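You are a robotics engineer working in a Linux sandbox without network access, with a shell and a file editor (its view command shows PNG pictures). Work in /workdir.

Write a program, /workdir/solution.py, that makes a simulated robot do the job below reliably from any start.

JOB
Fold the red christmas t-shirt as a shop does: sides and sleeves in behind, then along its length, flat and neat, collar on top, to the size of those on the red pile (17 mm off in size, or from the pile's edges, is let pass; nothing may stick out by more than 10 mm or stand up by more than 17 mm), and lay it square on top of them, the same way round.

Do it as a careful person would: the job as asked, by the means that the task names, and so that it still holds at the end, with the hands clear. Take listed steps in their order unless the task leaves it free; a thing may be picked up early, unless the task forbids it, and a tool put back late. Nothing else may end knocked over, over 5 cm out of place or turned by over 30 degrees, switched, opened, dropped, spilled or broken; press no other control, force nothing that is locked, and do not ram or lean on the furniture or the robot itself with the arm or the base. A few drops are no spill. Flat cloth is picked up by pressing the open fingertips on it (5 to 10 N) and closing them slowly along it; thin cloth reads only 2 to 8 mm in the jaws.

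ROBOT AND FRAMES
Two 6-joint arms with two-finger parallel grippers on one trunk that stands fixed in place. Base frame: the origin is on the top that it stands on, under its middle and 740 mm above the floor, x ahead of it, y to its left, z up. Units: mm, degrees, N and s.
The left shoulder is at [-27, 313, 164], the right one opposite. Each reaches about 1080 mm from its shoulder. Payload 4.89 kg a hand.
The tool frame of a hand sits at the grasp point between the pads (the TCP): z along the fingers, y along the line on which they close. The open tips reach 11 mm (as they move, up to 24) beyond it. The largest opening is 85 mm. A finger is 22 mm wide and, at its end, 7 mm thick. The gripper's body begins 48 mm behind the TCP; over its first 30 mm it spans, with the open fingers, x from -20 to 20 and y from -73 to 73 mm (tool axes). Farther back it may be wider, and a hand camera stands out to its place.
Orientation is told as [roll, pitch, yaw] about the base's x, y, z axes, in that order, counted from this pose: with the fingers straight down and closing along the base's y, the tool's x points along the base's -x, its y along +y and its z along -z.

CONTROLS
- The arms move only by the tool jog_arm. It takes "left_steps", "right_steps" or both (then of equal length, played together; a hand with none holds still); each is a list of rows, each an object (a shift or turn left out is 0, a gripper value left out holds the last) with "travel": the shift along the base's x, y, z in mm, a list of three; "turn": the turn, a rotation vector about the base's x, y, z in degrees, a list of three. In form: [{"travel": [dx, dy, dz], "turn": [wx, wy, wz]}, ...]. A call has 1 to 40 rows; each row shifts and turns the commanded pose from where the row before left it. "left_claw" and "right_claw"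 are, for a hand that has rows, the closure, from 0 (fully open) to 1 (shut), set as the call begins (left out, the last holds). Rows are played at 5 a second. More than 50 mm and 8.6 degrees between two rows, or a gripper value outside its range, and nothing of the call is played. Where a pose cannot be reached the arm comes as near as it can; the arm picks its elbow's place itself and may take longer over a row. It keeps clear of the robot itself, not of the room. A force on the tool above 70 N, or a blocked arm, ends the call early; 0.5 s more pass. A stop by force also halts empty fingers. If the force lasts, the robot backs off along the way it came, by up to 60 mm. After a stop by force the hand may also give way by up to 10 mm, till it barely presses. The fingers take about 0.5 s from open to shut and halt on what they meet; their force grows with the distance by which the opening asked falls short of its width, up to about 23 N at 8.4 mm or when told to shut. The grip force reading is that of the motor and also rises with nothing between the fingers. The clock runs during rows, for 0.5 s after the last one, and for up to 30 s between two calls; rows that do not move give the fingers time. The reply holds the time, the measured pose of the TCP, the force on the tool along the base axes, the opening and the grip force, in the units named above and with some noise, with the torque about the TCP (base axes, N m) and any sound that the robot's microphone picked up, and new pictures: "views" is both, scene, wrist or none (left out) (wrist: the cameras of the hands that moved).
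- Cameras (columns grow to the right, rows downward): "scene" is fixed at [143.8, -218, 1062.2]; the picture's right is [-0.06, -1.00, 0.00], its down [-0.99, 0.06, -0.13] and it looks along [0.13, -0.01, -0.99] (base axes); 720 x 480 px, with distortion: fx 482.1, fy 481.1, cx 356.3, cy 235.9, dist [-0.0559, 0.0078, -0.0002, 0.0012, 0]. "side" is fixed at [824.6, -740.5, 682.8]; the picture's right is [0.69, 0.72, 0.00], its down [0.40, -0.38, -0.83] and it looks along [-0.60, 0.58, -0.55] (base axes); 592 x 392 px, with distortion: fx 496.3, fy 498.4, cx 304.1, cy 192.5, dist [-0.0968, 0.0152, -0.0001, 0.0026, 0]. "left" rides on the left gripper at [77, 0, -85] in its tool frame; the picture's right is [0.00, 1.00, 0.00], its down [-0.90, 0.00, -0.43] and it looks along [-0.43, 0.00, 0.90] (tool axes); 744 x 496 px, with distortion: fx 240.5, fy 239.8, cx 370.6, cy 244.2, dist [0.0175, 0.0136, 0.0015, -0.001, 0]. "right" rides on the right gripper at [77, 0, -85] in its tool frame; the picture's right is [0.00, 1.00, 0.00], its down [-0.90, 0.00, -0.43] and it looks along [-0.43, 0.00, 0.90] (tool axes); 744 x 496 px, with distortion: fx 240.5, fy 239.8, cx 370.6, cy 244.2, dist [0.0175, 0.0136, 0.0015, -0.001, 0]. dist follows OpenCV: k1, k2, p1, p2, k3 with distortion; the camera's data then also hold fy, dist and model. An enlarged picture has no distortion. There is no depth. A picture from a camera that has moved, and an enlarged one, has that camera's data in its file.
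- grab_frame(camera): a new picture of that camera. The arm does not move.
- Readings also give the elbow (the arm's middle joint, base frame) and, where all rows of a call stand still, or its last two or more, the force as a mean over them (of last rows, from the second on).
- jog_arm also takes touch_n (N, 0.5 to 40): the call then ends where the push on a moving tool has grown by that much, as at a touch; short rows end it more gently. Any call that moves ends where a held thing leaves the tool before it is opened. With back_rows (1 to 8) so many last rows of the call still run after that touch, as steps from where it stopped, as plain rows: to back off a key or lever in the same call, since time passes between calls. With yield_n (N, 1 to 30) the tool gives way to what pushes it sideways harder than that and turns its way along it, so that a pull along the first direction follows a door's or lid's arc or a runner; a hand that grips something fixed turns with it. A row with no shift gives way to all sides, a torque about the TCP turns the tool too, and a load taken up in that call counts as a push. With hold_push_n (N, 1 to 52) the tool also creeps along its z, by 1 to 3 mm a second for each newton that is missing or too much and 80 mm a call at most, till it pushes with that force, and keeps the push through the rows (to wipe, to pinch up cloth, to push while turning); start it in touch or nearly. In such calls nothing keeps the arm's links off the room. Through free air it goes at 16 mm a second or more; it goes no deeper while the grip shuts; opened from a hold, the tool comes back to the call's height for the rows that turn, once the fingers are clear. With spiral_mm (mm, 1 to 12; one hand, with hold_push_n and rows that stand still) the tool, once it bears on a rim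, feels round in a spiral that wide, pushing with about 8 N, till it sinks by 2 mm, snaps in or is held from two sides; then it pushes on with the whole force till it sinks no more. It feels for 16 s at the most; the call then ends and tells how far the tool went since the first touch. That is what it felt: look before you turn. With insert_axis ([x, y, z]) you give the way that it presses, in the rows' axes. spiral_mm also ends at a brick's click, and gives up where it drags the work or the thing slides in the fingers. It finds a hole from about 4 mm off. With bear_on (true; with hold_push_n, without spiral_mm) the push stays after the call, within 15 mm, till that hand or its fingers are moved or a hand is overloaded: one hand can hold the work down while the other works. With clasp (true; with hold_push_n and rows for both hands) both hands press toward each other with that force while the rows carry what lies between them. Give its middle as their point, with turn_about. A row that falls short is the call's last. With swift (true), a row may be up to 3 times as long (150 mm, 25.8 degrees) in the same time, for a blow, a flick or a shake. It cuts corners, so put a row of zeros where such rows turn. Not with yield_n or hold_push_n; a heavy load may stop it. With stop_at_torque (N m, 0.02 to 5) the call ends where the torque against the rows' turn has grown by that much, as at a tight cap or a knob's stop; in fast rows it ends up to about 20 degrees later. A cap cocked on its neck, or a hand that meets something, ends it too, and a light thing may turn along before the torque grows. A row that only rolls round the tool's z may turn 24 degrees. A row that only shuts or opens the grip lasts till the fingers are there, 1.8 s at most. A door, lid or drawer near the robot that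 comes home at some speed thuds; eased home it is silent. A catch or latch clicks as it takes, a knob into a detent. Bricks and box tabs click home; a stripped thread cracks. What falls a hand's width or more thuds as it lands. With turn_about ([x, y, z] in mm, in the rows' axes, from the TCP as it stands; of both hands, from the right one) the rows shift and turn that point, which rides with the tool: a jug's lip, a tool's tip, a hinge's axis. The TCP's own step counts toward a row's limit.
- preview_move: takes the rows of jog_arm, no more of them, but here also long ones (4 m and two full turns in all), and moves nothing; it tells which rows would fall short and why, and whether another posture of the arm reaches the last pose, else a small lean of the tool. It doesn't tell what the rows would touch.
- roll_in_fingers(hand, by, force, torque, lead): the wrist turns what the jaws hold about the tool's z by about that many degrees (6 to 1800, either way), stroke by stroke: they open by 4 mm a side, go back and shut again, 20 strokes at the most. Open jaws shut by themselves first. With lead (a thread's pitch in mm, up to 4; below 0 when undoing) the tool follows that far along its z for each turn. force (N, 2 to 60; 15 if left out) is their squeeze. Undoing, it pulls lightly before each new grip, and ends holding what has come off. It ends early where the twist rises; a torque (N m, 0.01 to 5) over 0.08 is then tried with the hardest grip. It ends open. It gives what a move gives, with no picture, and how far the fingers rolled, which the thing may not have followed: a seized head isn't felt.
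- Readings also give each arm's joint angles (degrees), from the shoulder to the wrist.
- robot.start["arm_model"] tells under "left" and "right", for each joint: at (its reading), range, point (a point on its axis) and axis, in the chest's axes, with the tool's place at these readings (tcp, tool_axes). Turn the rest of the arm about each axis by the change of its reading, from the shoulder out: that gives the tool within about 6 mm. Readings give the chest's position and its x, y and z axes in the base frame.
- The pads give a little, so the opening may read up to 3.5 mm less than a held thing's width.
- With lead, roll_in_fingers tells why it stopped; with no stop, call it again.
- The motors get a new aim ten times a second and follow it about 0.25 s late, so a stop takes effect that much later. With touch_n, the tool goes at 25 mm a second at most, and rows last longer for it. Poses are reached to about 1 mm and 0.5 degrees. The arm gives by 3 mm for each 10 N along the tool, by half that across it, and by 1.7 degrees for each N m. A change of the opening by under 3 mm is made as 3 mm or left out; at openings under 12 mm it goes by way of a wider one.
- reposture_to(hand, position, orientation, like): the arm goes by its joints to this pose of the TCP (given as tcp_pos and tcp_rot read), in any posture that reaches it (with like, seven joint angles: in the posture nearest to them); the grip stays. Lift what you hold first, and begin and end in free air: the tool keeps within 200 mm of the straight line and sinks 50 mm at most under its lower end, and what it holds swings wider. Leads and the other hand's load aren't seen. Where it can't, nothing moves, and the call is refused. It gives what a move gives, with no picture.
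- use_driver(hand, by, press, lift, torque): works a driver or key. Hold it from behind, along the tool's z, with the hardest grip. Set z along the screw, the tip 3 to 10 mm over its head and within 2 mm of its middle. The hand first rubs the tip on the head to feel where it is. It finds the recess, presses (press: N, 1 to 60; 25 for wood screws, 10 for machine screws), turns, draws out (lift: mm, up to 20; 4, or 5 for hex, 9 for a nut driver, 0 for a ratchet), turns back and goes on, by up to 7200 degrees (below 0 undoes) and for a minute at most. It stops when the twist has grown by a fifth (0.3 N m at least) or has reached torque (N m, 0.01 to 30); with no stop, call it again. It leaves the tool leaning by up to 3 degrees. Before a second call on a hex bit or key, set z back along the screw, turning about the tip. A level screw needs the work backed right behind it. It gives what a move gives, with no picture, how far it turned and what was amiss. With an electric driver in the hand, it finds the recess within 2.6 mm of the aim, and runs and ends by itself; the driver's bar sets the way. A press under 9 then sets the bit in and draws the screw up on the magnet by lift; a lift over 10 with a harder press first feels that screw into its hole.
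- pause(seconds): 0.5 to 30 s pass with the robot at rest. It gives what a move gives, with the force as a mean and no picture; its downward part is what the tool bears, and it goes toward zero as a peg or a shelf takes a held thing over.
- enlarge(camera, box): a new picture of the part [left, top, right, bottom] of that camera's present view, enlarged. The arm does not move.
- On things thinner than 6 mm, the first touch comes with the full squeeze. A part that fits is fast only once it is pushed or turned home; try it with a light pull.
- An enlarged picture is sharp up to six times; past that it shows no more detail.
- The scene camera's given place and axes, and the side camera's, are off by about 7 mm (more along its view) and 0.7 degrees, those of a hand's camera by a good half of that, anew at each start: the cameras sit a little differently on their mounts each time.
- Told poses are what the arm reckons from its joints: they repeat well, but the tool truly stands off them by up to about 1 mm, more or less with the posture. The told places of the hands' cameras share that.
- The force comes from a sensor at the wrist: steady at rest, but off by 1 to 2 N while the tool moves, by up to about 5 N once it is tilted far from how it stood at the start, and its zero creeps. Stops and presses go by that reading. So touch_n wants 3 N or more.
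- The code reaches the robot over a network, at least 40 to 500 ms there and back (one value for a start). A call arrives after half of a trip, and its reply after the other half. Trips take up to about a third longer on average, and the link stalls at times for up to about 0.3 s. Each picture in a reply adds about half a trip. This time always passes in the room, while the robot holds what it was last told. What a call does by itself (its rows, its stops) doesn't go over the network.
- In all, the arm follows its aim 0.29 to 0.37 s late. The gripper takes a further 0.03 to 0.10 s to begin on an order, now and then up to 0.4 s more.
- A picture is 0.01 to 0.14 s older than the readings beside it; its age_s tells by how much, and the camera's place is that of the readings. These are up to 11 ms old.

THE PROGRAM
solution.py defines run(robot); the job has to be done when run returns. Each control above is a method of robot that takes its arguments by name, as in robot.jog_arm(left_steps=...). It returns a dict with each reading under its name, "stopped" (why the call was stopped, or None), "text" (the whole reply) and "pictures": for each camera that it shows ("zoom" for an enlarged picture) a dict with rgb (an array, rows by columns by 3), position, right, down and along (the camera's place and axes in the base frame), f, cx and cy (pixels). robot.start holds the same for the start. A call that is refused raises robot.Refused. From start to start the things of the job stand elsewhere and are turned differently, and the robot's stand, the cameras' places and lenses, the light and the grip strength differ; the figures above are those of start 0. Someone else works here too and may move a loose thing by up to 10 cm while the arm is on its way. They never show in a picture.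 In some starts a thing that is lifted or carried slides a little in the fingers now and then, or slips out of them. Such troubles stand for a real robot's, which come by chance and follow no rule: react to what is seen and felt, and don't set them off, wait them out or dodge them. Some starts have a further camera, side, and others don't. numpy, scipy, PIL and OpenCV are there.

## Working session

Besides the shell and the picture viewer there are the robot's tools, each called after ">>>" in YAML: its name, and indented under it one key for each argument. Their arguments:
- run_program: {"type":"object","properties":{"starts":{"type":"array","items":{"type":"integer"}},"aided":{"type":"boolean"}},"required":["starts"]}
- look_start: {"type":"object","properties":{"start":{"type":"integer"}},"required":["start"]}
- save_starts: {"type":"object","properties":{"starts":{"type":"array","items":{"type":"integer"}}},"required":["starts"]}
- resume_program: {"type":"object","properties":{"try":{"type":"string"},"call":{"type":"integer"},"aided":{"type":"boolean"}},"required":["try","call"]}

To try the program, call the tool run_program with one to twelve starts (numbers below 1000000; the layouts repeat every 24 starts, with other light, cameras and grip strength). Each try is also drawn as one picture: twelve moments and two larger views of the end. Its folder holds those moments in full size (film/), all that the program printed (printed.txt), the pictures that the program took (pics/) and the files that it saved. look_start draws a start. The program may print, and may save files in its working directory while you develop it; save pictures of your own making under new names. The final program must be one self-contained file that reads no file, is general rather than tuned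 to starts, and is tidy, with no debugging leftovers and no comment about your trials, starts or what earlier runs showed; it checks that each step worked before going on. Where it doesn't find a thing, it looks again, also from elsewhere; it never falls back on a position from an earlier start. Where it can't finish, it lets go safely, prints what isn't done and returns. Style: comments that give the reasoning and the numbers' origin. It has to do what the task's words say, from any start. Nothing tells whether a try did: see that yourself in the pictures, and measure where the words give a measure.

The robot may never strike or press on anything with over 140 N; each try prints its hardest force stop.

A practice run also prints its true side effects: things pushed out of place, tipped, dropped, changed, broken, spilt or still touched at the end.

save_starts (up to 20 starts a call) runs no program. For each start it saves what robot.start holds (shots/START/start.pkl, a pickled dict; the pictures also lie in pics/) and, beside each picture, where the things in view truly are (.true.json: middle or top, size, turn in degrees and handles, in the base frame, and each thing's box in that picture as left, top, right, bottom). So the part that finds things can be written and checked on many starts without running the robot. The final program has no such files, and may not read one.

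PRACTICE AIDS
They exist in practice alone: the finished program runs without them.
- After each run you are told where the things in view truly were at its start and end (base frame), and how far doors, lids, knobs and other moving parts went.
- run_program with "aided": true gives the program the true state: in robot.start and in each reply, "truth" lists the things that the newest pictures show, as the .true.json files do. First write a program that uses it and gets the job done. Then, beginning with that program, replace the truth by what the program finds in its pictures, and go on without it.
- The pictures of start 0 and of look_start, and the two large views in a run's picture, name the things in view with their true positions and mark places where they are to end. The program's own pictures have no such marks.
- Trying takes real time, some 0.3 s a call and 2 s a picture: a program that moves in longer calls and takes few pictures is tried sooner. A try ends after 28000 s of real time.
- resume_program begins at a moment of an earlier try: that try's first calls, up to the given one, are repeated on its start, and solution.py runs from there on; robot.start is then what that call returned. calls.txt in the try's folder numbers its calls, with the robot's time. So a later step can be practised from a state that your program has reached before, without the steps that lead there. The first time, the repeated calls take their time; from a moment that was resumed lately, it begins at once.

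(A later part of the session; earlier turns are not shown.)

```bash
cd /workdir; cat src/c_move.py src/par.py src/dev.py src/z_dev.py
```

```text
# ---------------------------------------------------------------------------
# Moving the arms
# ---------------------------------------------------------------------------

OPEN = 85.0                     # the largest opening
CLEAR = 90.0                    # fingertips this high pass over any heap of one shirt
Choice = namedtuple("Choice", "cost way hands gap")


def parked(hand, yaw=0.0):
    """Out of the way: ahead of the arm's own base and above all cloth."""
    return at((380, 1.1 * BASES[hand, 1]), 260, yaw, give=IDLE)


def lowest(pose, gap):
    """The z of a pose at which its fingers touch the table. A leaning fingertip
    (22 mm wide) touches with its corner, and open fingers are shorter than
    shut ones by about gap^2 / 900."""
    sideways, lengthways = np.abs(heading(pose[3] + np.array([0, 90])) @ np.radians(pose[4:6]))
    return 11 * sideways + (gap / 2 + 5) * lengthways - gap ** 2 / 900


class Arms:
    """Both arms, with the poses and openings that were last asked of them."""

    def __init__(self, robot):
        self.robot, self.reply = robot, robot.start
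        self.poses, self.gaps, self.holding, self.walls = np.zeros((2, 6)), [OPEN, OPEN], [], []
        self.loaded = False
        self.read_back()

    def reading(self, hand, name):
        return np.asarray(self.reply[HANDS[hand] + "_" + name], float)

    def read_back(self):
        """Take the measured poses for the commanded ones."""
        for hand in (0, 1):
            turn = Rotation.from_euler("xyz", self.reading(hand, "tcp_rot"), degrees=True)
            back = turn.apply(UP)
            lean = unit(back[:2]) * np.degrees(np.arccos(min(back[2], 1)))
            yaw = (Rotation.from_rotvec([*across(lean), 0], degrees=True).inv() * turn).as_rotvec(degrees=True)[2]
            yaw = self.poses[hand, 3] + wrap(yaw - self.poses[hand, 3])
            self.poses[hand] = np.r_[self.reading(hand, "tcp_pos") - TIP * back, yaw, lean]

    def here(self, hand, shift=(0, 0, 0), give=HOLDING):
        return np.r_[self.poses[hand] + np.r_[shift, 0, 0, 0], give]

    def rows(self, poses, step, turn_step):
        """Both hands' rows from here through pairs of poses."""
        rows, frames = [[], []], [tcp_frame(p) for p in self.poses]
        for start, end in zip([self.poses] + list(poses), poses):
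            change = end - start
            turn = np.abs(change[:, 3]) + length(change[:, 4:])
            count = int(np.ceil(max((length(change[:, :3]) + 0.45 * turn).max() / step, turn.max() / turn_step) - 0.01))
            for k in range(1, count + 1):
                for hand in (0, 1):
                    place, rot = tcp_frame(start[hand] + change[hand] * k / count)
                    rows[hand].append({"travel": (place - frames[hand][0]).tolist(),
                                       "turn": (rot * frames[hand][1].inv()).as_rotvec(degrees=True).tolist()})
                    frames[hand] = place, rot
        return rows

    def in_reach(self, poses):
        """Whether the robot's own check passes the way too."""
        for coarse in (1, 1.5, 2, 3, 5):
            left, right = self.rows(poses, 45 * coarse, 10 * coarse)
            if len(left) <= 40:
                break
        text = self.robot.preview_move(left_steps=left, right_steps=right)["text"] if left else ""
        if "fall short" in text: log("    preview", text[:250])  # DEV
        return "fall short" not in text

    def plan(self, tracks):
        """A free way from here through {hand: waypoints}, and its cost. A hand
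        without a track steps aside if it is empty and in the way."""
        count = len(next(iter(tracks.values())))
        way = []
        for hand in (0, 1):
            aside = HOLDING if hand in self.holding or self.poses[hand, 2] < CLEAR - 5 else (150, 150, 0, 90, 30, 30)
            way.append([self.here(hand, give=np.zeros(6))]
                       + list(tracks.get(hand, [self.here(hand, give=aside)] * count)))
        # The balls are only a likeness: where the robot objects, more room is left.
        for margin in (14, 26, 40):
            poses, cost, room = make_room(np.stack(way, 1), self.gaps, self.walls, self.loaded, margin)
            if room < 0:
                break
            if self.in_reach(poses[1:]):
                return poses[1:], cost
        raise Trouble("there is no free way")

    def play(self, poses, step=45, gaps=(), rest=0, mend=True, **options):
        """Go through pairs of poses, by at most `step` mm a row, with new
        openings {hand: gap}; then stand still for `rest` rows."""
        for hand in gaps:
            self.gaps[hand] = gaps[hand]
        rows = [some + [{}] * max(rest, not some) for some in self.rows(poses, step, 8)]
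        self.poses, short = poses[-1].copy(), False
        for k in range(0, len(rows[0]), 40):
            for hand, name in enumerate(HANDS):
                options.update({name + "_steps": rows[hand][k:k + 40], name + "_claw": 1 - self.gaps[hand] / OPEN})
            self.reply = self.robot.jog_arm(**options)
            trace_reply(self)  # DEV
            short |= "out of reach" in self.reply["text"]
            if self.reply["stopped"]:
                self.read_back()
                if "touch_n" in options:
                    return
                raise Trouble("a move ended early: %s" % self.reply["stopped"])
        if short:
            # Falling short on the way does no harm if the hands get there in the end.
            self.read_back()
            off = np.abs(self.poses - poses[-1]).max()
            log("short", self.poses - poses[-1])  # DEV
            if off > (25 if mend else 5):
                raise Trouble("a place is out of reach")
            if off > 2 and mend:
                self.play(poses[-1:], mend=False)

    def move(self, tracks, **options):
        self.play(self.plan(tracks)[0], **options)

    def shift(self, shifts, **options):
        """Short straight moves: {hand: [dx, dy, dz]}."""
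        self.move({hand: [self.here(hand, shift)] for hand, shift in shifts.items()}, **options)

    def way_to(self, goals):
        """Poses by which empty hands go up, over and through {hand: waypoints};
        where that way is barred, they go higher or by their parking places."""
        rise = {h: self.here(h, (0, 0, max(0, CLEAR - self.poses[h, 2])), ALOFT) for h in goals}
        tries = []
        for detour in (0, 1, 2):
            tracks = {}
            for h, goal in goals.items():
                via = [np.r_[rise[h][:6] + (goal[0] - rise[h])[:6] * t, PASSING] for t in (1 / 3, 2 / 3)]
                for point in via:
                    point[2], point[8] = max(point[2], CLEAR + 20) + 120 * (detour == 1), 0
                    if detour == 2:
                        point[:3] = parked(h)[:3]
                tracks[h] = [rise[h], *via, *goal]
            try:
                tries.append(self.plan(tracks))
            except Trouble:
                continue
            if tries[-1][1] < 20:
                break
        if not tries:
            raise Trouble("there is no free way")
        return min(tries, key=lambda found: found[1])[0]

    def choose(self, way, gap, orders=None):
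        """Share out the tracks of a way [n, 1 or 2, 12] among the hands. The
        jaws close alike at yaws half a turn apart, so those are tried too.
        Gives the least strained Choice, its way bent to be free."""
        way, choices = np.array(way), []
        for order in orders or ([(0, 1), (1, 0)] if way.shape[1] == 2 else [(0,), (1,)]):
            if len(order) == 2 and (way[:, order[1], 1] - way[:, order[0], 1]).max() > 150:
                continue            # the arms would cross
            turned = []
            for k, hand in enumerate(order):
                options = [way[:, k] + np.eye(12)[3] * 180 * n for n in range(-3, 4)]
                turned.append([t for t in options if arm_shape(hand, t[:, :6], gap)[1][:, 2].min() > -70])
            for tracks in itertools.product(*turned):
                pairs = np.array([[self.here(h) if h in self.holding else parked(h) for h in (0, 1)]] * len(way))
                pairs[:, order] = np.stack(tracks, 1)
                pairs[..., :6], cost, room = make_room(pairs, [gap, gap], self.walls, self.loaded)
                if room >= 5:
                    cost += sum(abs(pairs[0, h, 3] - self.poses[h, 3]) for h in order) / 200
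                    choices.append(Choice(cost, pairs, list(order), gap))
        if not choices:
            raise Trouble("the hands can't reach there")
        best = min(choices, key=lambda choice: choice.cost)
        log("choice", best.cost, best.hands, len(choices))  # DEV
        return best

    def press(self, choice, surface=0.0):
        """Press the fingertips on the cloth at the choice's first waypoints."""
        first, hands, gap = choice.way[0], choice.hands, choice.gap
        goals = {h: [np.r_[first[h, :2], CLEAR, first[h, 3:6], ALOFT], first[h]] for h in hands}
        for other in {0, 1} - set(hands) - set(self.holding):
            goals[other] = [first[other]] * 2
        for hand in hands:
            self.gaps[hand] = gap
        *over, last = self.way_to(goals)

        def down_to(z):
            target = last.copy()
            for h in hands:
                target[h, 2] = z + surface + lowest(last[h], gap)
            return target

        self.play([*over, down_to(30), down_to(8), down_to(0)])
        for _ in range(4):
            # The arm gives 0.3 mm a newton; 5 to 10 N are wanted.
            missing = np.array([7.5 - self.reading(h, "wrist_force")[2] for h in hands])
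            if np.abs(missing).max() < 2.5:
                return
            target = self.poses.copy()
            target[hands, 2] -= 0.3 * missing
            self.play([target])

    def pinch(self, choice, outward, surface=0.0, sweeping=False):
        """Press and close; `outward` points from each hold to the cloth's edge.
        A sweeping hand gives way as it closes, so that its inner finger pins
        the cloth and the outer one gathers it."""
        hands, gap = choice.hands, choice.gap
        outward = np.broadcast_to(outward, (len(hands), 2))
        self.press(choice, surface)
        pressed = self.poses.copy()
        for left in np.linspace(gap, 0, 1 + (int(gap // 12) if np.any(sweeping) else 1))[1:]:
            target = pressed.copy()
            target[hands, :2] -= (outward.T * sweeping).T * (gap - left) / 2
            target[hands, 2] += [lowest(pressed[h], left) - lowest(pressed[h], gap) for h in hands]
            self.play([target], gaps={h: left for h in hands}, rest=3 * (left == 0))
        self.holding += hands
        if not self.holds():
            self.release(30 * outward, hands=hands)
            raise Missed("the fingers caught no cloth")

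    def holds(self):
        # Empty jaws read 0; this cloth reads 1.5 mm or more.
        return all(self.reading(h, "finger_gap") > 0.8 for h in self.holding)

    def check_hold(self):
        if not self.holds():
            raise Trouble("the cloth has slipped from a hand")

    def follow(self, way, **options):
        """Carry the cloth through pairs of waypoints."""
        self.move(dict(enumerate(zip(*way))), **options)
        self.check_hold()

    def stretch(self, most):
        """Draw the hands apart till the cloth is taut. Gives their distance."""
        apart = self.poses[0, :2] - self.poses[1, :2]
        shift = np.r_[unit(apart) * (most - length(apart)) / 2, 0]
        self.shift({0: shift, 1: -shift}, step=8, touch_n=3)
        self.read_back()
        self.check_hold()
        log("span", length(self.poses[0, :2] - self.poses[1, :2]))  # DEV
        return length(self.poses[0, :2] - self.poses[1, :2])

    def release(self, wipe=(0, 0), gap=30.0, hands=None):
        """Open a little, and rise clear. The edge that was held stands between
        the jaws; a low stroke of each hand by `wipe` lays it down first."""
        hands = list(self.holding if hands is None else hands)
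        self.holding = [h for h in self.holding if h not in hands]
        if hands:
            self.play([self.poses], gaps={h: gap for h in hands})
            self.move({h: [self.here(h, (*stroke, 0)), self.here(h, (*stroke, 50), ALOFT)]
                       for h, stroke in zip(hands, np.broadcast_to(wipe, (len(hands), 2)))}, step=14)

    def set_down(self, place):
        """After trouble: lower whatever is still held at a place, let go and rise."""
        self.read_back()
        self.loaded = False
        holding = [h for h in self.holding if self.reading(h, "finger_gap") > 0.5]
        if holding and self.poses[holding, 2].max() > CLEAR:
            shift = place - self.poses[holding, :2].mean(0)
            for tracks in ({h: [self.here(h, (0, 0, max(0, 450 - self.poses[h, 2])), ALOFT),
                                self.here(h, (*shift, max(0, 450 - self.poses[h, 2])), ALOFT),
                                self.here(h, (*shift, CLEAR - self.poses[h, 2]), ALOFT)] for h in holding},
                           {h: [self.here(h, (0, 0, CLEAR - self.poses[h, 2]), PASSING)] for h in holding}):
                with contextlib.suppress(Trouble):
                    self.move(tracks)
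                    break
        with contextlib.suppress(Trouble):
            self.release(hands=[h for h in (0, 1) if h in self.holding or self.poses[h, 2] < CLEAR - 5])
P=dict(lays=14,attempts=2,tmax=400,tbite=7,tgap=32,tilt=100,lean=25,zoom=0,stop='',loose=45,hv=2,hvs=[],strain=20,
 hu=(178,174),sv=(1,1),sbite=11,g0=11,g1=8,sspread=6,back0=-5,back1=-5,back2=-5,wipe2=(10,35),sup=75,sz=9,sstep=25,swipe=35,srel=30,width=2,first=-3,second=-7,xc=345,sliderow=310.,slidemore=5,roll=3,
 lgap=34.,lbite=12,lcol=68.,lover=5,lz=20,lwipe=50,lrel=30,lspread=5,
 pgap=48,pin=16,pout=8,pol=6,drag=10,over=8,endz=16,pwipe=60,prel=30,pspread=5)
VARS={0:dict(hvs=[1,3],hv=2),3:dict(hvs=[4,2],hv=1),10:dict(hvs=[1,3],hv=2),12:dict(hvs=[2,4],hv=3),15:dict(hvs=[3,2],hv=4,sv=(1,0)),17:dict(hvs=[4,1],hv=2,sv=(1,0)),22:dict(hvs=[2,3],hv=1),
 19:dict(sv=(1,0),sliderow=232.),1:dict(hv=1),9:dict(hv=4),8:dict(hv=1)}
P.update(VARS.get(START,{}))
RESUME={}
import os, time, traceback, pickle
START=int(os.getcwd().split('start')[-1]) if 'start' in os.getcwd() else 0
LAY=START%24; VAR=START//24
def log(*a):
    f1=lambda x:np.round(np.asarray(x,float),2 if np.abs(x).max()<2 else 0 if np.size(x)>3 and np.abs(x).max()>50 else 1).tolist() if isinstance(x,(np.ndarray,float,np.floating)) and np.size(x) else [f'{q.name}:{q.lineno}' for q in x] if isinstance(x,list) and x and hasattr(x[0],'lineno') else tuple(f1(y) for y in x) if isinstance(x,tuple) else x
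    with open('log.txt','a') as f: print(*[str(f1(x)).replace('.0,',',').replace('.0]',']') for x in a],file=f)
def trace_reply(s):
    l=s.reply; I=lambda v:str([int(round(x)) for x in v]).replace(' ','')
    names=[f.name for f in traceback.extract_stack()[-7:-1] if f.name not in ('play','move','jog','run','job','shift')]
    log('  ','/'.join(names[-2:]),l['time_s'],*[f"| {I(s.poses[k])} F{I(l[h+'_wrist_force'])} {l[h+'_finger_gap']}/{l[h+'_grip_force']:.0f}" for k,h in enumerate(HANDS)])
    ex=[x for x in l['text'].split('\n') if not x.startswith(('left_','right_','chest','time_s','left joints','right joints','stops so','picture')) and 'as much as was asked' not in x]
    if ex and ex!=['']: log('    !',str(ex)[:260])
    global TRUTH
    for t in l.get('truth') or []:
        if 'own_corners' in t and 'christmas' in t['name']: TRUTH=t; log('    T',t.get('own_corners'),t.get('neck'),t.get('lies_open'),t.get('top_z'))
TRUTH={}; COUNT=[0]
def snap(name,view,z,c,half,lines=(),dots=()):
    s=half/200; g=np.stack(np.meshgrid(c[0]+half-s*np.arange(400),c[1]+half-s*np.arange(400),indexing='ij'),-1)
    im=cv2.remap(view.picture['rgb'],*(np.float32(v) for v in view.pixels(g,z)),cv2.INTER_CUBIC)[:,:,::-1].copy()
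    px=lambda p:np.round((np.array(c)+half-p)/s)[...,::-1].astype(np.int32)
    for l in lines: cv2.polylines(im,[px(l)],True,(255,255,0))
    for p,col in dots: cv2.circle(im,tuple(map(int,px(p))),0,col,-1)
    for k,p in enumerate(TRUTH.get('own_corners',[]) if name=='shirt' else []): cv2.circle(im,tuple(map(int,px(np.array(p[:2])))),4,(0,255,255) if k<2 else (255,255,0),-1)
    cv2.putText(im,f"top {TRUTH.get('top_z')}",(300,392),0,.5,(0,255,255),1)
    COUNT[0]+=1; cv2.imwrite(f's{COUNT[0]:02d}_{name}.png',im); log('snap',COUNT[0],name,'top',TRUTH.get('top_z'))
def snap_sight(s):
    o=s.outline; half=max(170,np.ptp(o,axis=0).max()/2+45)
    dots=[(p,(0,255,0) if e<9 else (255,0,0)) for p,e in zip(s.frame(*PATTERN.T),s.off)] if s.frame else []
    snap(s.name,s.view,s.z,(o.min(0)+o.max(0))/2,half,dots=dots+[(p,(0,255,255)) for p in o[~s.seen]])
def side_zoom(A,name,c,half):
    p=SIDE or A.robot.start['pictures'].get('side')
    if p is None: return
    X=np.array([*c,20])[:3]-p['position']; z=X@p['along']
    u=p['cx']+p['f']*(X@p['right'])/z; v=p['cy']+p['f']*(X@p['down'])/z; d=half*p['f']/z; H,W=392,592
    try:
        q=A.robot.enlarge(camera='side',box=[int(max(0,u-d)),int(max(0,v-d*.8)),int(min(W,u+d)),int(min(H,v+d*.8))])
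        COUNT[0]+=1; cv2.imwrite(f's{COUNT[0]:02d}_z{name}.png',q['pictures']['zoom']['rgb'][:,:,::-1])
    except Exception as e: log('zoom',str(e)[:100])
SIDE=None
class Done(Exception): pass
def save_table(t):
    d={k:v for k,v in t.__dict__.items() if k!='arms'}; d['pile']=(t.pile.corners(),t.pile.axis)
    p=t.arms.robot.start['pictures'].get('side'); d['sidecam']=d.get('sidecam') or (p and {k:v for k,v in p.items() if k!='rgb'})
    pickle.dump(d,open('table.pkl','wb'))
def hand_zoom(A,name):
    side_zoom(A,name,(*A.poses[np.argmax(np.abs(A.poses[:,1])),:2],20),90)
def wrists(A,name):
    for h in HANDS:
        p=A.robot.grab_frame(camera=h)['pictures'][h]; COUNT[0]+=1; cv2.imwrite(f's{COUNT[0]:02d}_w{name}{h[0]}.png',p['rgb'][:,:,::-1])
        pickle.dump((p,A.poses.copy()),open(f'w{COUNT[0]:02d}_{name}{h[0]}.pkl','wb'))
_run=run
def run(robot):
    t0=time.time(); c0=time.process_time()
    try:
        if robot.start['time_s']>0:
            P.update(RESUME); log(RESUME)
            arms=Arms(robot); arms.gaps=[float(np.clip(arms.reading(h,'finger_gap'),0,85)) for h in (0,1)]
            table=Table.__new__(Table); table.arms=arms; d=pickle.load(open(f"/workdir/runs/{P['src']}_start{START}/table.pkl",'rb'))
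            table.__dict__.update(d); table.pile=Box(*d['pile']); table.fence(d['wall']); save_table(table)
            globals()['SIDE']=d.get('sidecam')
            job(table,Spreader(table) if P['stage']=='spread' else None,Folder(table),table.place(*P['place']),P['stage'])
        else: _run(robot)
    except Done: pass
    except Exception as e: log('EXC',traceback.format_exc()[-900:]); print('EXC',str(e)[:150])
    log('real',time.time()-t0,time.process_time()-c0)
```

```bash
cd /workdir; cat src/d_see.py src/e_table.py
```

```text
# ---------------------------------------------------------------------------
# Seeing. Pictures are redrawn as maps of a level plane, in base coordinates.
# ---------------------------------------------------------------------------

CELL = 1.5                      # mm; about a hand camera's pixel from 360 mm
MAP = np.stack(np.meshgrid(np.arange(-150, 720, CELL), np.arange(-680, 680, CELL), indexing="ij"), -1)
SPACING = 4.0                   # mm between the points of an outline


class Frame:
    """A place and a direction on the table: w counts along it, u to its right."""

    def __init__(self, origin, axis):
        self.origin, self.axis = np.array(origin, float), unit(axis)
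        self.right = -across(self.axis)

    def __call__(self, u, w):
        return self.origin + np.multiply.outer(u, self.right) + np.multiply.outer(w, self.axis)

    def local(self, points):
        return (points - self.origin) @ np.stack([self.right, self.axis], -1)


class Box(Frame):
    """The smallest rectangle round some points, its axis nearest to `hint`."""

    def __init__(self, points, hint):
        turn = cv2.minAreaRect(points.astype(np.float32))[2]
        axes = heading(turn + 90.0 * np.arange(4))
        super().__init__((0, 0), axes[np.argmax(axes @ hint)])
        inside = self.local(points)
        self.origin = self(*(inside.min(0) + inside.max(0)) / 2)
        self.size = np.ptp(inside, axis=0)

    def corners(self, margin=0.0):
        return self(*(np.array([[-1, -1], [1, -1], [1, 1], [-1, 1]]) * (self.size / 2 + margin)).T)

    def distance(self, points):
        """How far points lie outside the rectangle (below 0 inside)."""
        out = np.abs(self.local(points)) - self.size / 2
        return length(np.maximum(out, 0)) + np.minimum(out.max(-1), 0)


def cells(points):
    """Points as OpenCV wants them on a map."""
    return np.round((points - MAP[0, 0]) / CELL)[..., ::-1].astype(np.int32)


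def filled(polygon):
    return cv2.fillPoly(np.zeros(MAP.shape[:2], np.uint8), [cells(polygon)], 1) > 0


def resampled(loop):
    """A closed line as evenly spaced points, anticlockwise."""
    if (across(loop) * np.roll(loop, -1, 0)).sum() < 0:
        loop = loop[::-1]
    loop = np.r_[loop, loop[:1]]
    arc = np.r_[0, np.cumsum(length(np.diff(loop, axis=0)))]
    steps = np.arange(0, arc[-1] - SPACING / 2, SPACING)
    return np.stack([np.interp(steps, arc, loop[:, k]) for k in (0, 1)], -1)


def outward(loop, reach=2):
    return -across(unit(np.roll(loop, -reach, 0) - np.roll(loop, reach, 0)))


def outlines(mask, least_area):
    """The outlines of a mask's patches, largest first."""
    found = cv2.findContours(mask.astype(np.uint8), cv2.RETR_EXTERNAL, cv2.CHAIN_APPROX_NONE)[0]
    loops = []
    for contour in sorted(found, key=cv2.contourArea, reverse=True):
        if cv2.contourArea(contour) * CELL ** 2 >= least_area:
            loop = MAP[contour[:, 0, 1], contour[:, 0, 0]]
            loop = resampled(ndimage.gaussian_filter1d(loop, 1.0, axis=0, mode="wrap"))
            loops.append(loop + outward(loop) * CELL / 2)   # the contour runs through the last cells inside
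    return loops


def redness(rgb):
    """About 0.7 on the cloth and near 0 on the table, in light and shade alike."""
    return (rgb[..., 0] - rgb[..., 1:].max(-1)) / (rgb[..., 0] + 8)


RED = 0.3                       # the redness of an even mix of cloth and table


class View:
    """A picture with its camera; `mount` corrects the camera's told place
    (mm) and axes (degrees), and `balls` are the robot's links at the time."""

    def __init__(self, picture, mount=np.zeros(6), balls=STAND_BALLS, radii=STAND_RADIUS):
        self.picture, self.balls, self.radii = picture, balls, radii
        axes = np.stack([picture[k] for k in ("right", "down", "along")], -1)
        self.place = picture["position"] + axes @ mount[:3]
        self.axes = axes @ Rotation.from_rotvec(mount[3:], degrees=True).as_matrix()
        self.maps = {}

    def pixels(self, points, z):
        p = self.picture
        ray = (points - self.place[:2]) @ self.axes[:2] + (z - self.place[2]) * self.axes[2]
        x, y = (ray[..., k] / np.maximum(ray[..., 2], 1) for k in (0, 1))
        k1, k2, p1, p2, k3 = p.get("dist", np.zeros(5))
        r2 = np.minimum(x * x + y * y, 5)
        scale = 1 + r2 * (k1 + r2 * (k2 + r2 * k3))
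        return (p["f"] * (x * scale + 2 * p1 * x * y + p2 * (r2 + 2 * x * x)) + p["cx"],
                p.get("fy", p["f"]) * (y * scale + p1 * (r2 + 2 * y * y) + 2 * p2 * x * y) + p["cy"])

    def map(self, z):
        """The colours of the plane at height z; black outside the picture."""
        if z not in self.maps:
            columns, rows = (np.float32(v) for v in self.pixels(MAP, z))
            rgb = cv2.remap(np.float32(self.picture["rgb"]), columns, rows, cv2.INTER_LINEAR)
            self.maps[z] = cv2.GaussianBlur(rgb, (0, 0), 0.8)
        return self.maps[z]

    def red(self, z):
        return ndimage.binary_opening(redness(self.map(z)) > RED)

    def shows(self, points, z):
        """Whether points are in the picture and not behind the robot."""
        columns, rows = self.pixels(points, z)
        height, width = self.picture["rgb"].shape[:2]
        rays = np.c_[points, np.full(len(points), z)] - self.place
        balls = self.balls - self.place
        depth = unit(rays) @ balls.T
        hidden = ((depth > self.radii + 40) & (depth < length(rays)[:, None])
                  & (length(balls) ** 2 - depth ** 2 < self.radii ** 2)).any(1)
        return ~hidden & (columns > 5) & (columns < width - 5) & (rows > 5) & (rows < height - 5)

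    def onto(self, points, z, new_z):
        """Where points of the map at height z lie if they truly are at new_z."""
        return self.place[:2] + (points - self.place[:2]) * (new_z - self.place[2]) / (z - self.place[2])

    def trees(self, z):
        """The middles of the printed trees: green patches on a white disc."""
        rgb = self.map(z)
        green = (rgb[..., 1] - rgb[..., 0]) / (rgb[..., 1] + 8) > 0.13
        green &= rgb[..., 1] > rgb[..., 2]
        labels, count = ndimage.label(ndimage.binary_closing(ndimage.binary_opening(green), iterations=5))
        areas = np.bincount(labels.ravel()) * CELL ** 2
        return [MAP[labels == k].mean(0) for k in range(1, count + 1) if 500 < areas[k] < 5000]


# ---------------------------------------------------------------------------
# The shirt and the pile
# ---------------------------------------------------------------------------

# Half of the shirt as it lies flat, measured in pictures: u from its middle
# line, w from its hem.
HEM_CORNER, ARMPIT, CUFF_CORNER = np.array([160.0, 0]), np.array([162.0, 257]), np.array([200.0, 250])
SLEEVE_TIP, SHOULDER, NECK = np.array([243.0, 338]), np.array([130.0, 400]), np.array([47.0, 437])
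HALF = np.array([HEM_CORNER, ARMPIT, CUFF_CORNER, SLEEVE_TIP, SHOULDER, NECK, (25, 429), (0, 427)])
PATTERN = resampled(np.r_[HALF, HALF[-2::-1] * (-1, 1)])
PRINT_RADIUS, PRINT_W = 67.0, 280.0
FOLDED = np.array([182.0, 222.0])   # only to know the pile by; its size is then measured


def find_pile(view, z):
    """Among the printed trees, the one that a red rectangle surrounds best:
    (score from 0 to 1, the tree's place, the rectangle), or None."""
    u, w = (g.ravel() for g in np.meshgrid(np.arange(-125, 126, 6.0), np.arange(-145, 146, 6.0)))
    tree_w = -55.0                  # the tree lies this far from the pile's middle, away from the collar
    out = np.maximum(np.abs(u) - FOLDED[0] / 2, np.abs(w) - FOLDED[1] / 2)
    disc = np.hypot(u, w - tree_w) - PRINT_RADIUS
    inside, outside = (out < -6) & (disc > 6) & (w < 90), (out > 8) | (disc < -8)
    red, best = view.red(z), None
    for tree in view.trees(z):
        for turn in range(0, 360, 4):
            frame = Frame(tree - tree_w * heading(turn), heading(turn))
            column, row = np.clip(cells(frame(u, w)), 0, np.array(red.shape[::-1]) - 1).T
            score = red[row, column][inside].mean() - red[row, column][outside].mean()
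            if best is None or score > best[0]:
                best = score, tree, frame
    if best is None:
        return None
    return best[0], best[1], Box(best[2](*(FOLDED / 2 * [[-1, -1], [1, -1], [1, 1], [-1, 1]]).T), best[2].axis)


def fit_pattern(outline, seen, flat_x, expected=None):
    """Lay the flat pattern on an outline so that as much of it as possible
    agrees, near the expected frame if there is one. Only between the two
    flat_x need the cloth lie flat. Gives the pattern's frame and, for each of
    its points, how far off it is."""
    seen = seen & (outline[:, 0] > flat_x[0])
    tree, normals, pattern_normals = spatial.cKDTree(outline), outward(outline), outward(PATTERN)

    def compare(frame):
        points = frame(*PATTERN.T)
        turned = frame(*pattern_normals.T) - frame.origin
        off, nearest = tree.query(points)
        agrees = seen[nearest] & ((turned * normals[nearest]).sum(1) > 0.7)
        return points, nearest, np.where(agrees, off, 99)

    def settle(frame):
        for tolerance in (20, 14, 10, 7, 7):
            points, nearest, off = compare(frame)
            weight, normal, middle = np.exp(-(off / tolerance) ** 2 / 2), normals[nearest], points.mean(0)
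            rows = np.c_[normal, (across(points - middle) * normal).sum(1) / 200]
            error = ((outline[nearest] - points) * normal).sum(1)
            step = np.linalg.solve((rows.T * weight) @ rows + 0.5 * np.eye(3), (rows.T * weight) @ error)
            frame = Frame(frame.origin + step[:2] + across(frame.origin - middle) * step[2] / 200,
                          frame.axis + across(frame.axis) * step[2] / 200)
        points, _, off = compare(frame)
        stray = depth_in(PATTERN, frame.local(outline)) < -25
        missing = (depth_in(outline, points) < -20) & (points[:, 0] > flat_x[0] + 30) & (points[:, 0] < flat_x[1])
        return np.exp(-(off / 8) ** 2 / 2).sum() - 0.3 * stray.sum() - 0.4 * missing.sum(), frame, off

    if expected:
        return settle(expected)[1:]
    # Start wherever 160 mm of the outline look like the pattern round a corner.
    window, count = np.arange(-20, 21), len(outline)
    pieces = (outline @ (1, 1j))[(np.arange(count)[:, None] + window) % count]
    middles = pieces.mean(1)
    pieces = pieces - middles[:, None]
    fits = []
    for corner in [c * (side, 1) for c in (HEM_CORNER, SLEEVE_TIP, NECK) for side in (-1, 1)]:
        piece = (PATTERN @ (1, 1j))[(np.argmin(length(PATTERN - corner)) + window) % len(PATTERN)]
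        match = pieces @ np.conj(piece - piece.mean())
        misfit = (np.abs(pieces) ** 2).sum(1) - 2 * np.abs(match)
        dips = np.flatnonzero(misfit == ndimage.minimum_filter1d(misfit, 15, mode="wrap"))
        for k in dips[np.argsort(misfit[dips])][:4]:
            turn = match[k] / abs(match[k])
            origin = middles[k] - turn * piece.mean()
            fits.append(settle(Frame((origin.real, origin.imag), (-turn.imag, turn.real))))
    return max(fits, key=lambda fit: fit[0])[1:]


def depth_in(loop, points):
    """How far points lie inside an outline (below 0 outside)."""
    distance, nearest = spatial.cKDTree(loop).query(points)
    return distance * np.sign(((loop[nearest] - points) * outward(loop)[nearest]).sum(-1))


CLOTH_Z = 3.0                   # the height of a flat shirt's outline


class Sight:
    """The shirt in one picture: its outline, and which points of it are true
    edges rather than the end of what shows."""

    def __init__(self, view, red, outline, seen):
        self.view, self.red, self.outline, self.seen = view, red, outline, seen
        self.middle = MAP[filled(outline)].mean(0)
        self.frame = self.off = None

    def fit(self, flat_x, expected=None):
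        self.frame, self.off = fit_pattern(self.outline, self.seen, flat_x, expected)
        snap_sight(self)  # DEV

    def agreement(self, part):
        """The share of a part of the pattern that the outline follows."""
        return (self.off[part] < 9).mean()

    def print_shows(self):
        """Whether the outline encloses much that is not red."""
        inside = ndimage.binary_erosion(filled(self.outline), iterations=5)
        return (inside & ~self.red).sum() * CELL ** 2 > 2500

    def tip(self, k):
        """Outline point k as a tip: its place and the way into the cloth."""
        near = self.outline[(k + np.arange(-12, 13)) % len(self.outline)]
        return self.outline[k], unit(near.mean(0) - self.outline[k])

    def farthest(self, direction, near, reach):
        """The outline's tip in a direction, within reach of a place; or None."""
        close = length(self.outline - near) < reach
        if close.any():
            return self.tip(np.argmax(np.where(close, self.outline @ direction, -np.inf)))
        return None

    def corner(self, local):
        """The outline's tip at a corner of the pattern, if that corner lies flat."""
        place, near = self.frame(*local), length(PATTERN - local) < 50
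        tip = self.farthest(self.frame(*unit(local - (0, 200))) - self.frame.origin, place, 50)
        if tip is None:
            return None
        # A pleat may have shifted the corner; it then still has the pattern's shape.
        off = spatial.cKDTree(self.outline[self.seen]).query(self.frame(*PATTERN[near].T) + tip[0] - place)[0]
        return tip if self.agreement(near) > 0.6 or (off < 8).mean() > 0.85 else None

    def tips(self):
        """The outline's tips, those that stand out most first."""
        chord = (np.roll(self.outline, 10, 0) + np.roll(self.outline, -10, 0)) / 2
        score = length(self.outline - self.middle) + 2 * ((self.outline - chord) * outward(self.outline)).sum(1)
        score = np.where(ndimage.minimum_filter1d(self.seen, 5, mode="wrap"), score, 0)
        peaks = np.flatnonzero((score == ndimage.maximum_filter1d(score, 21, mode="wrap")) & (score > 0))
        return [self.tip(k) for k in peaks[np.argsort(-score[peaks])]]


class Table:
    """The table's far end, the pile and the shirt, as the hand cameras show them."""

    def __init__(self, arms):
        self.arms, self.mounts = arms, np.zeros((2, 6))
        self.fence(520.0)           # room for a first look; the far side may be a wall
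        views = [self.look(np.array([260.0, 110 * s]), 380, hand, 90 * s) for hand, s in ((0, 1), (1, -1))]
        self.find_end(views)
        self.top = 40.0             # a first guess at the pile's height
        self.search_pile(views)
        self.calibrate()
        self.measure_pile()

    def fence(self, wall):
        # A wall behind the robot is out of the cameras' sight; it can be no
        # nearer than the pole of the scene camera, which leans back to x = -205.
        self.wall = wall
        self.arms.walls = [(np.array([1.0, 0, 0]), wall - 8), (np.array([-1.0, 0, 0]), 205.0)]

    def look(self, place, z, hand=None, yaw=0.0):
        """A picture of a place, with the fingertips at height z. A lean of 15
        degrees and this lead put the place in the middle of what the fingers
        leave free."""
        arms = self.arms
        hand = int(place[1] < 0) if hand is None else hand
        tips = np.minimum(place + heading(yaw) * (63 + 0.14 * z), (self.wall - 130, np.inf))
        goals = {hand: at(tips, z, yaw, 15 * heading(yaw), VIEWING)}
        if 1 - hand not in arms.holding:
            goals[1 - hand] = parked(1 - hand, np.clip(arms.poses[1 - hand, 3], -100, 100))
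        arms.gaps[hand] = OPEN
        arms.play(arms.way_to({h: [goal] for h, goal in goals.items()}), rest=1)
        arms.read_back()
        picture = arms.robot.grab_frame(camera=HANDS[hand])["pictures"][HANDS[hand]]
        balls = np.concatenate([arm_shape(h, arms.poses[h], arms.gaps[h])[0] for h in (0, 1)] + [STAND_BALLS])
        # The radii hold a safety margin of about a fifth that hides nothing.
        return View(picture, self.mounts[hand], balls, 0.8 * np.r_[BALL_RADIUS, BALL_RADIUS, STAND_RADIUS])

    def find_end(self, views):
        """The table ends where the colour steps most along x: at the dark foot
        of a wall, or at an edge beyond which the bluish floor shows."""
        part = (MAP[:, 0, 0] > 330)[:, None], np.abs(MAP[0, :, 1]) < 330
        part = np.ix_(np.flatnonzero(part[0]), np.flatnonzero(part[1])[::6])
        places, steps = MAP[part], []
        for view in views:
            rgb = view.map(0)[part]
            bare = view.shows(places.reshape(-1, 2), 0).reshape(places.shape[:2])
            bare = ndimage.binary_erosion(bare & (redness(rgb) < RED) & (rgb.min(-1) > 40), np.ones((9, 1)))
            step = ndimage.gaussian_filter1d(np.log(rgb + 5), 2, axis=0, order=1)
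            steps.append(np.ma.masked_array(step, np.dstack([~bare] * 3)))
        steps = np.ma.concatenate(steps, 1)
        profile = np.ma.median(steps, axis=1).filled(0) * (steps.count(1) > 10)
        k = np.argmax(length(profile))
        red, _, blue = profile[max(k - 10, 0):k + 10].sum(0)
        self.end = places[k, 0, 0]
        # Blue gains about 18 % on red over an edge, and nothing on a wall.
        self.fence(2000.0 if blue - red > 0.08 else self.end - 8)
        log("end", self.end, float(blue - red))  # DEV

    def search_pile(self, views):
        """Find the pile in these pictures, or else in pictures from elsewhere."""
        places = [np.array([x, y]) for x in (180.0, 380.0) for y in (250.0, -250.0)]
        while True:
            found = [f for f in (find_pile(view, self.top) for view in views) if f and f[0] > 0.55]
            if found:
                _, self.tree, self.pile = max(found, key=lambda f: f[0])
                return
            if not places:
                raise Trouble("the pile is not to be seen")
            views = [self.look(places.pop(0), 380)]

    def calibrate(self):
        """Both cameras look at the pile's tree from several sides. That gives
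        the errors of their mounts, and the pile's height."""
        # Seen from the table's middle, the tree is not behind the nearer arm's shoulder.
        sights, place = [], np.array([max(self.tree[0], 240), self.tree[1] - 80 * np.sign(self.tree[1])])
        stations = ((90, 320, (0, 0)), (0, 220, (-60, -100)), (0, 220, (-60, 100)), (-90, 320, (0, 0)))
        for hand, (yaw, z, shift) in itertools.product((0, 1), stations):
            try:
                view = self.look(place + shift, z, hand, yaw * (1, -1)[hand])
            except Trouble:
                continue
            sights += [(hand, view.picture, np.array(view.pixels(tree, self.top)))
                       for tree in view.trees(self.top) if length(tree - self.tree) < 30
                       and view.shows(tree + 32 * heading(np.arange(0.0, 360, 45)), self.top).all()]

        def misfit(x):
            # The mounts err by about 4 mm and 0.4 degrees; a tree is found to 0.5 px.
            mounts = x[3:].reshape(2, 6)
            errors = [(View(picture, mounts[hand]).pixels(x[:2], x[2]) - pixel) / 0.5 for hand, picture, pixel in sights]
            return np.concatenate(errors + [(x[:3] - start[:3]) / 30, (mounts / [3, 3, 3, 0.3, 0.3, 0.3]).ravel()])

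        start = np.r_[self.tree, self.top, np.zeros(12)]
        best = optimize.least_squares(misfit, start, loss="soft_l1", f_scale=2).x
        self.tree, self.top, self.mounts = best[:2], best[2], best[3:].reshape(2, 6)
        log("calib", len(sights), best, misfit(best)[:2 * len(sights)] / 2)  # DEV

    def measure_pile(self):
        """The pile's top, from straight above, where its sides don't show."""
        for _ in range(3):
            view = self.look(self.pile.origin + (10, 0), 300)
            found = find_pile(view, self.top)
            if not found or found[0] < 0.55:
                self.search_pile([])
                continue
            moved = length(found[2].origin - self.pile.origin)
            _, self.tree, self.pile = found
            patch = outlines(view.red(self.top) & filled(self.pile.corners(14)), 0)[0]
            if moved < 40 and view.shows(patch, self.top).mean() > 0.9:
                self.pile = Box(patch, self.pile.axis)
                break
        # The shirt is folded on the other side of the table, beyond `border`.
        self.side = -np.sign(self.pile.origin[1])
        self.border = (self.side * self.pile.corners()[:, 1]).max()
        log("pile", self.pile.origin, float(angle(self.pile.axis)) - 90, self.pile.size, self.top, self.tree, self.pile.local(self.tree))  # DEV
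        snap("pile", view, self.top, self.pile.origin, 160, [self.pile.corners()])  # DEV

    def place(self, x, out):
        """The place at x, `out` mm to the working side."""
        return np.array([x, self.side * out], float)

    def resting_place(self):
        """Where the shirt is put down after trouble."""
        return self.place(min(320, self.end - 130), self.border + 230)

    def sight(self, view, z=CLOTH_Z):
        """The largest red patch beside the pile, or None."""
        corners = self.pile.corners(8)
        corners = np.r_[view.onto(corners, self.top, z), view.onto(self.pile.corners(14), 0, z)]
        pile = filled(cv2.convexHull(np.float32(corners))[:, 0])
        red = view.red(z)
        loops = outlines(red & ~pile, 3000)
        if not loops:
            return None
        outline = loops[0]
        beside = outline + 7 * outward(outline)
        column, row = np.clip(cells(beside), 0, np.array(red.shape[::-1]) - 1).T
        seen = view.shows(beside, z) & ~pile[row, column] & (outline[:, 0] < self.end - 3)
        return Sight(view, red, outline, seen)

    def shirt(self, place, z=380, edge_z=CLOTH_Z, name="shirt"):
        """Look at the shirt; again if it is elsewhere or partly out of sight."""
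        elsewhere = [self.place(x, out) for x, out in ((280, 250), (280, -50), (280, -330), (80, 200))]
        for _ in range(6):
            sight = self.sight(self.look(place, z), edge_z)
            if sight is None:
                if not elsewhere:
                    break
                place, z = elsewhere.pop(0), 380
            elif sight.seen.all() or length(sight.middle - place) < 70:
                sight.name, sight.z = name, edge_z  # DEV
                return sight
            else:
                place = sight.middle
        raise Trouble("the shirt is not to be seen")
```

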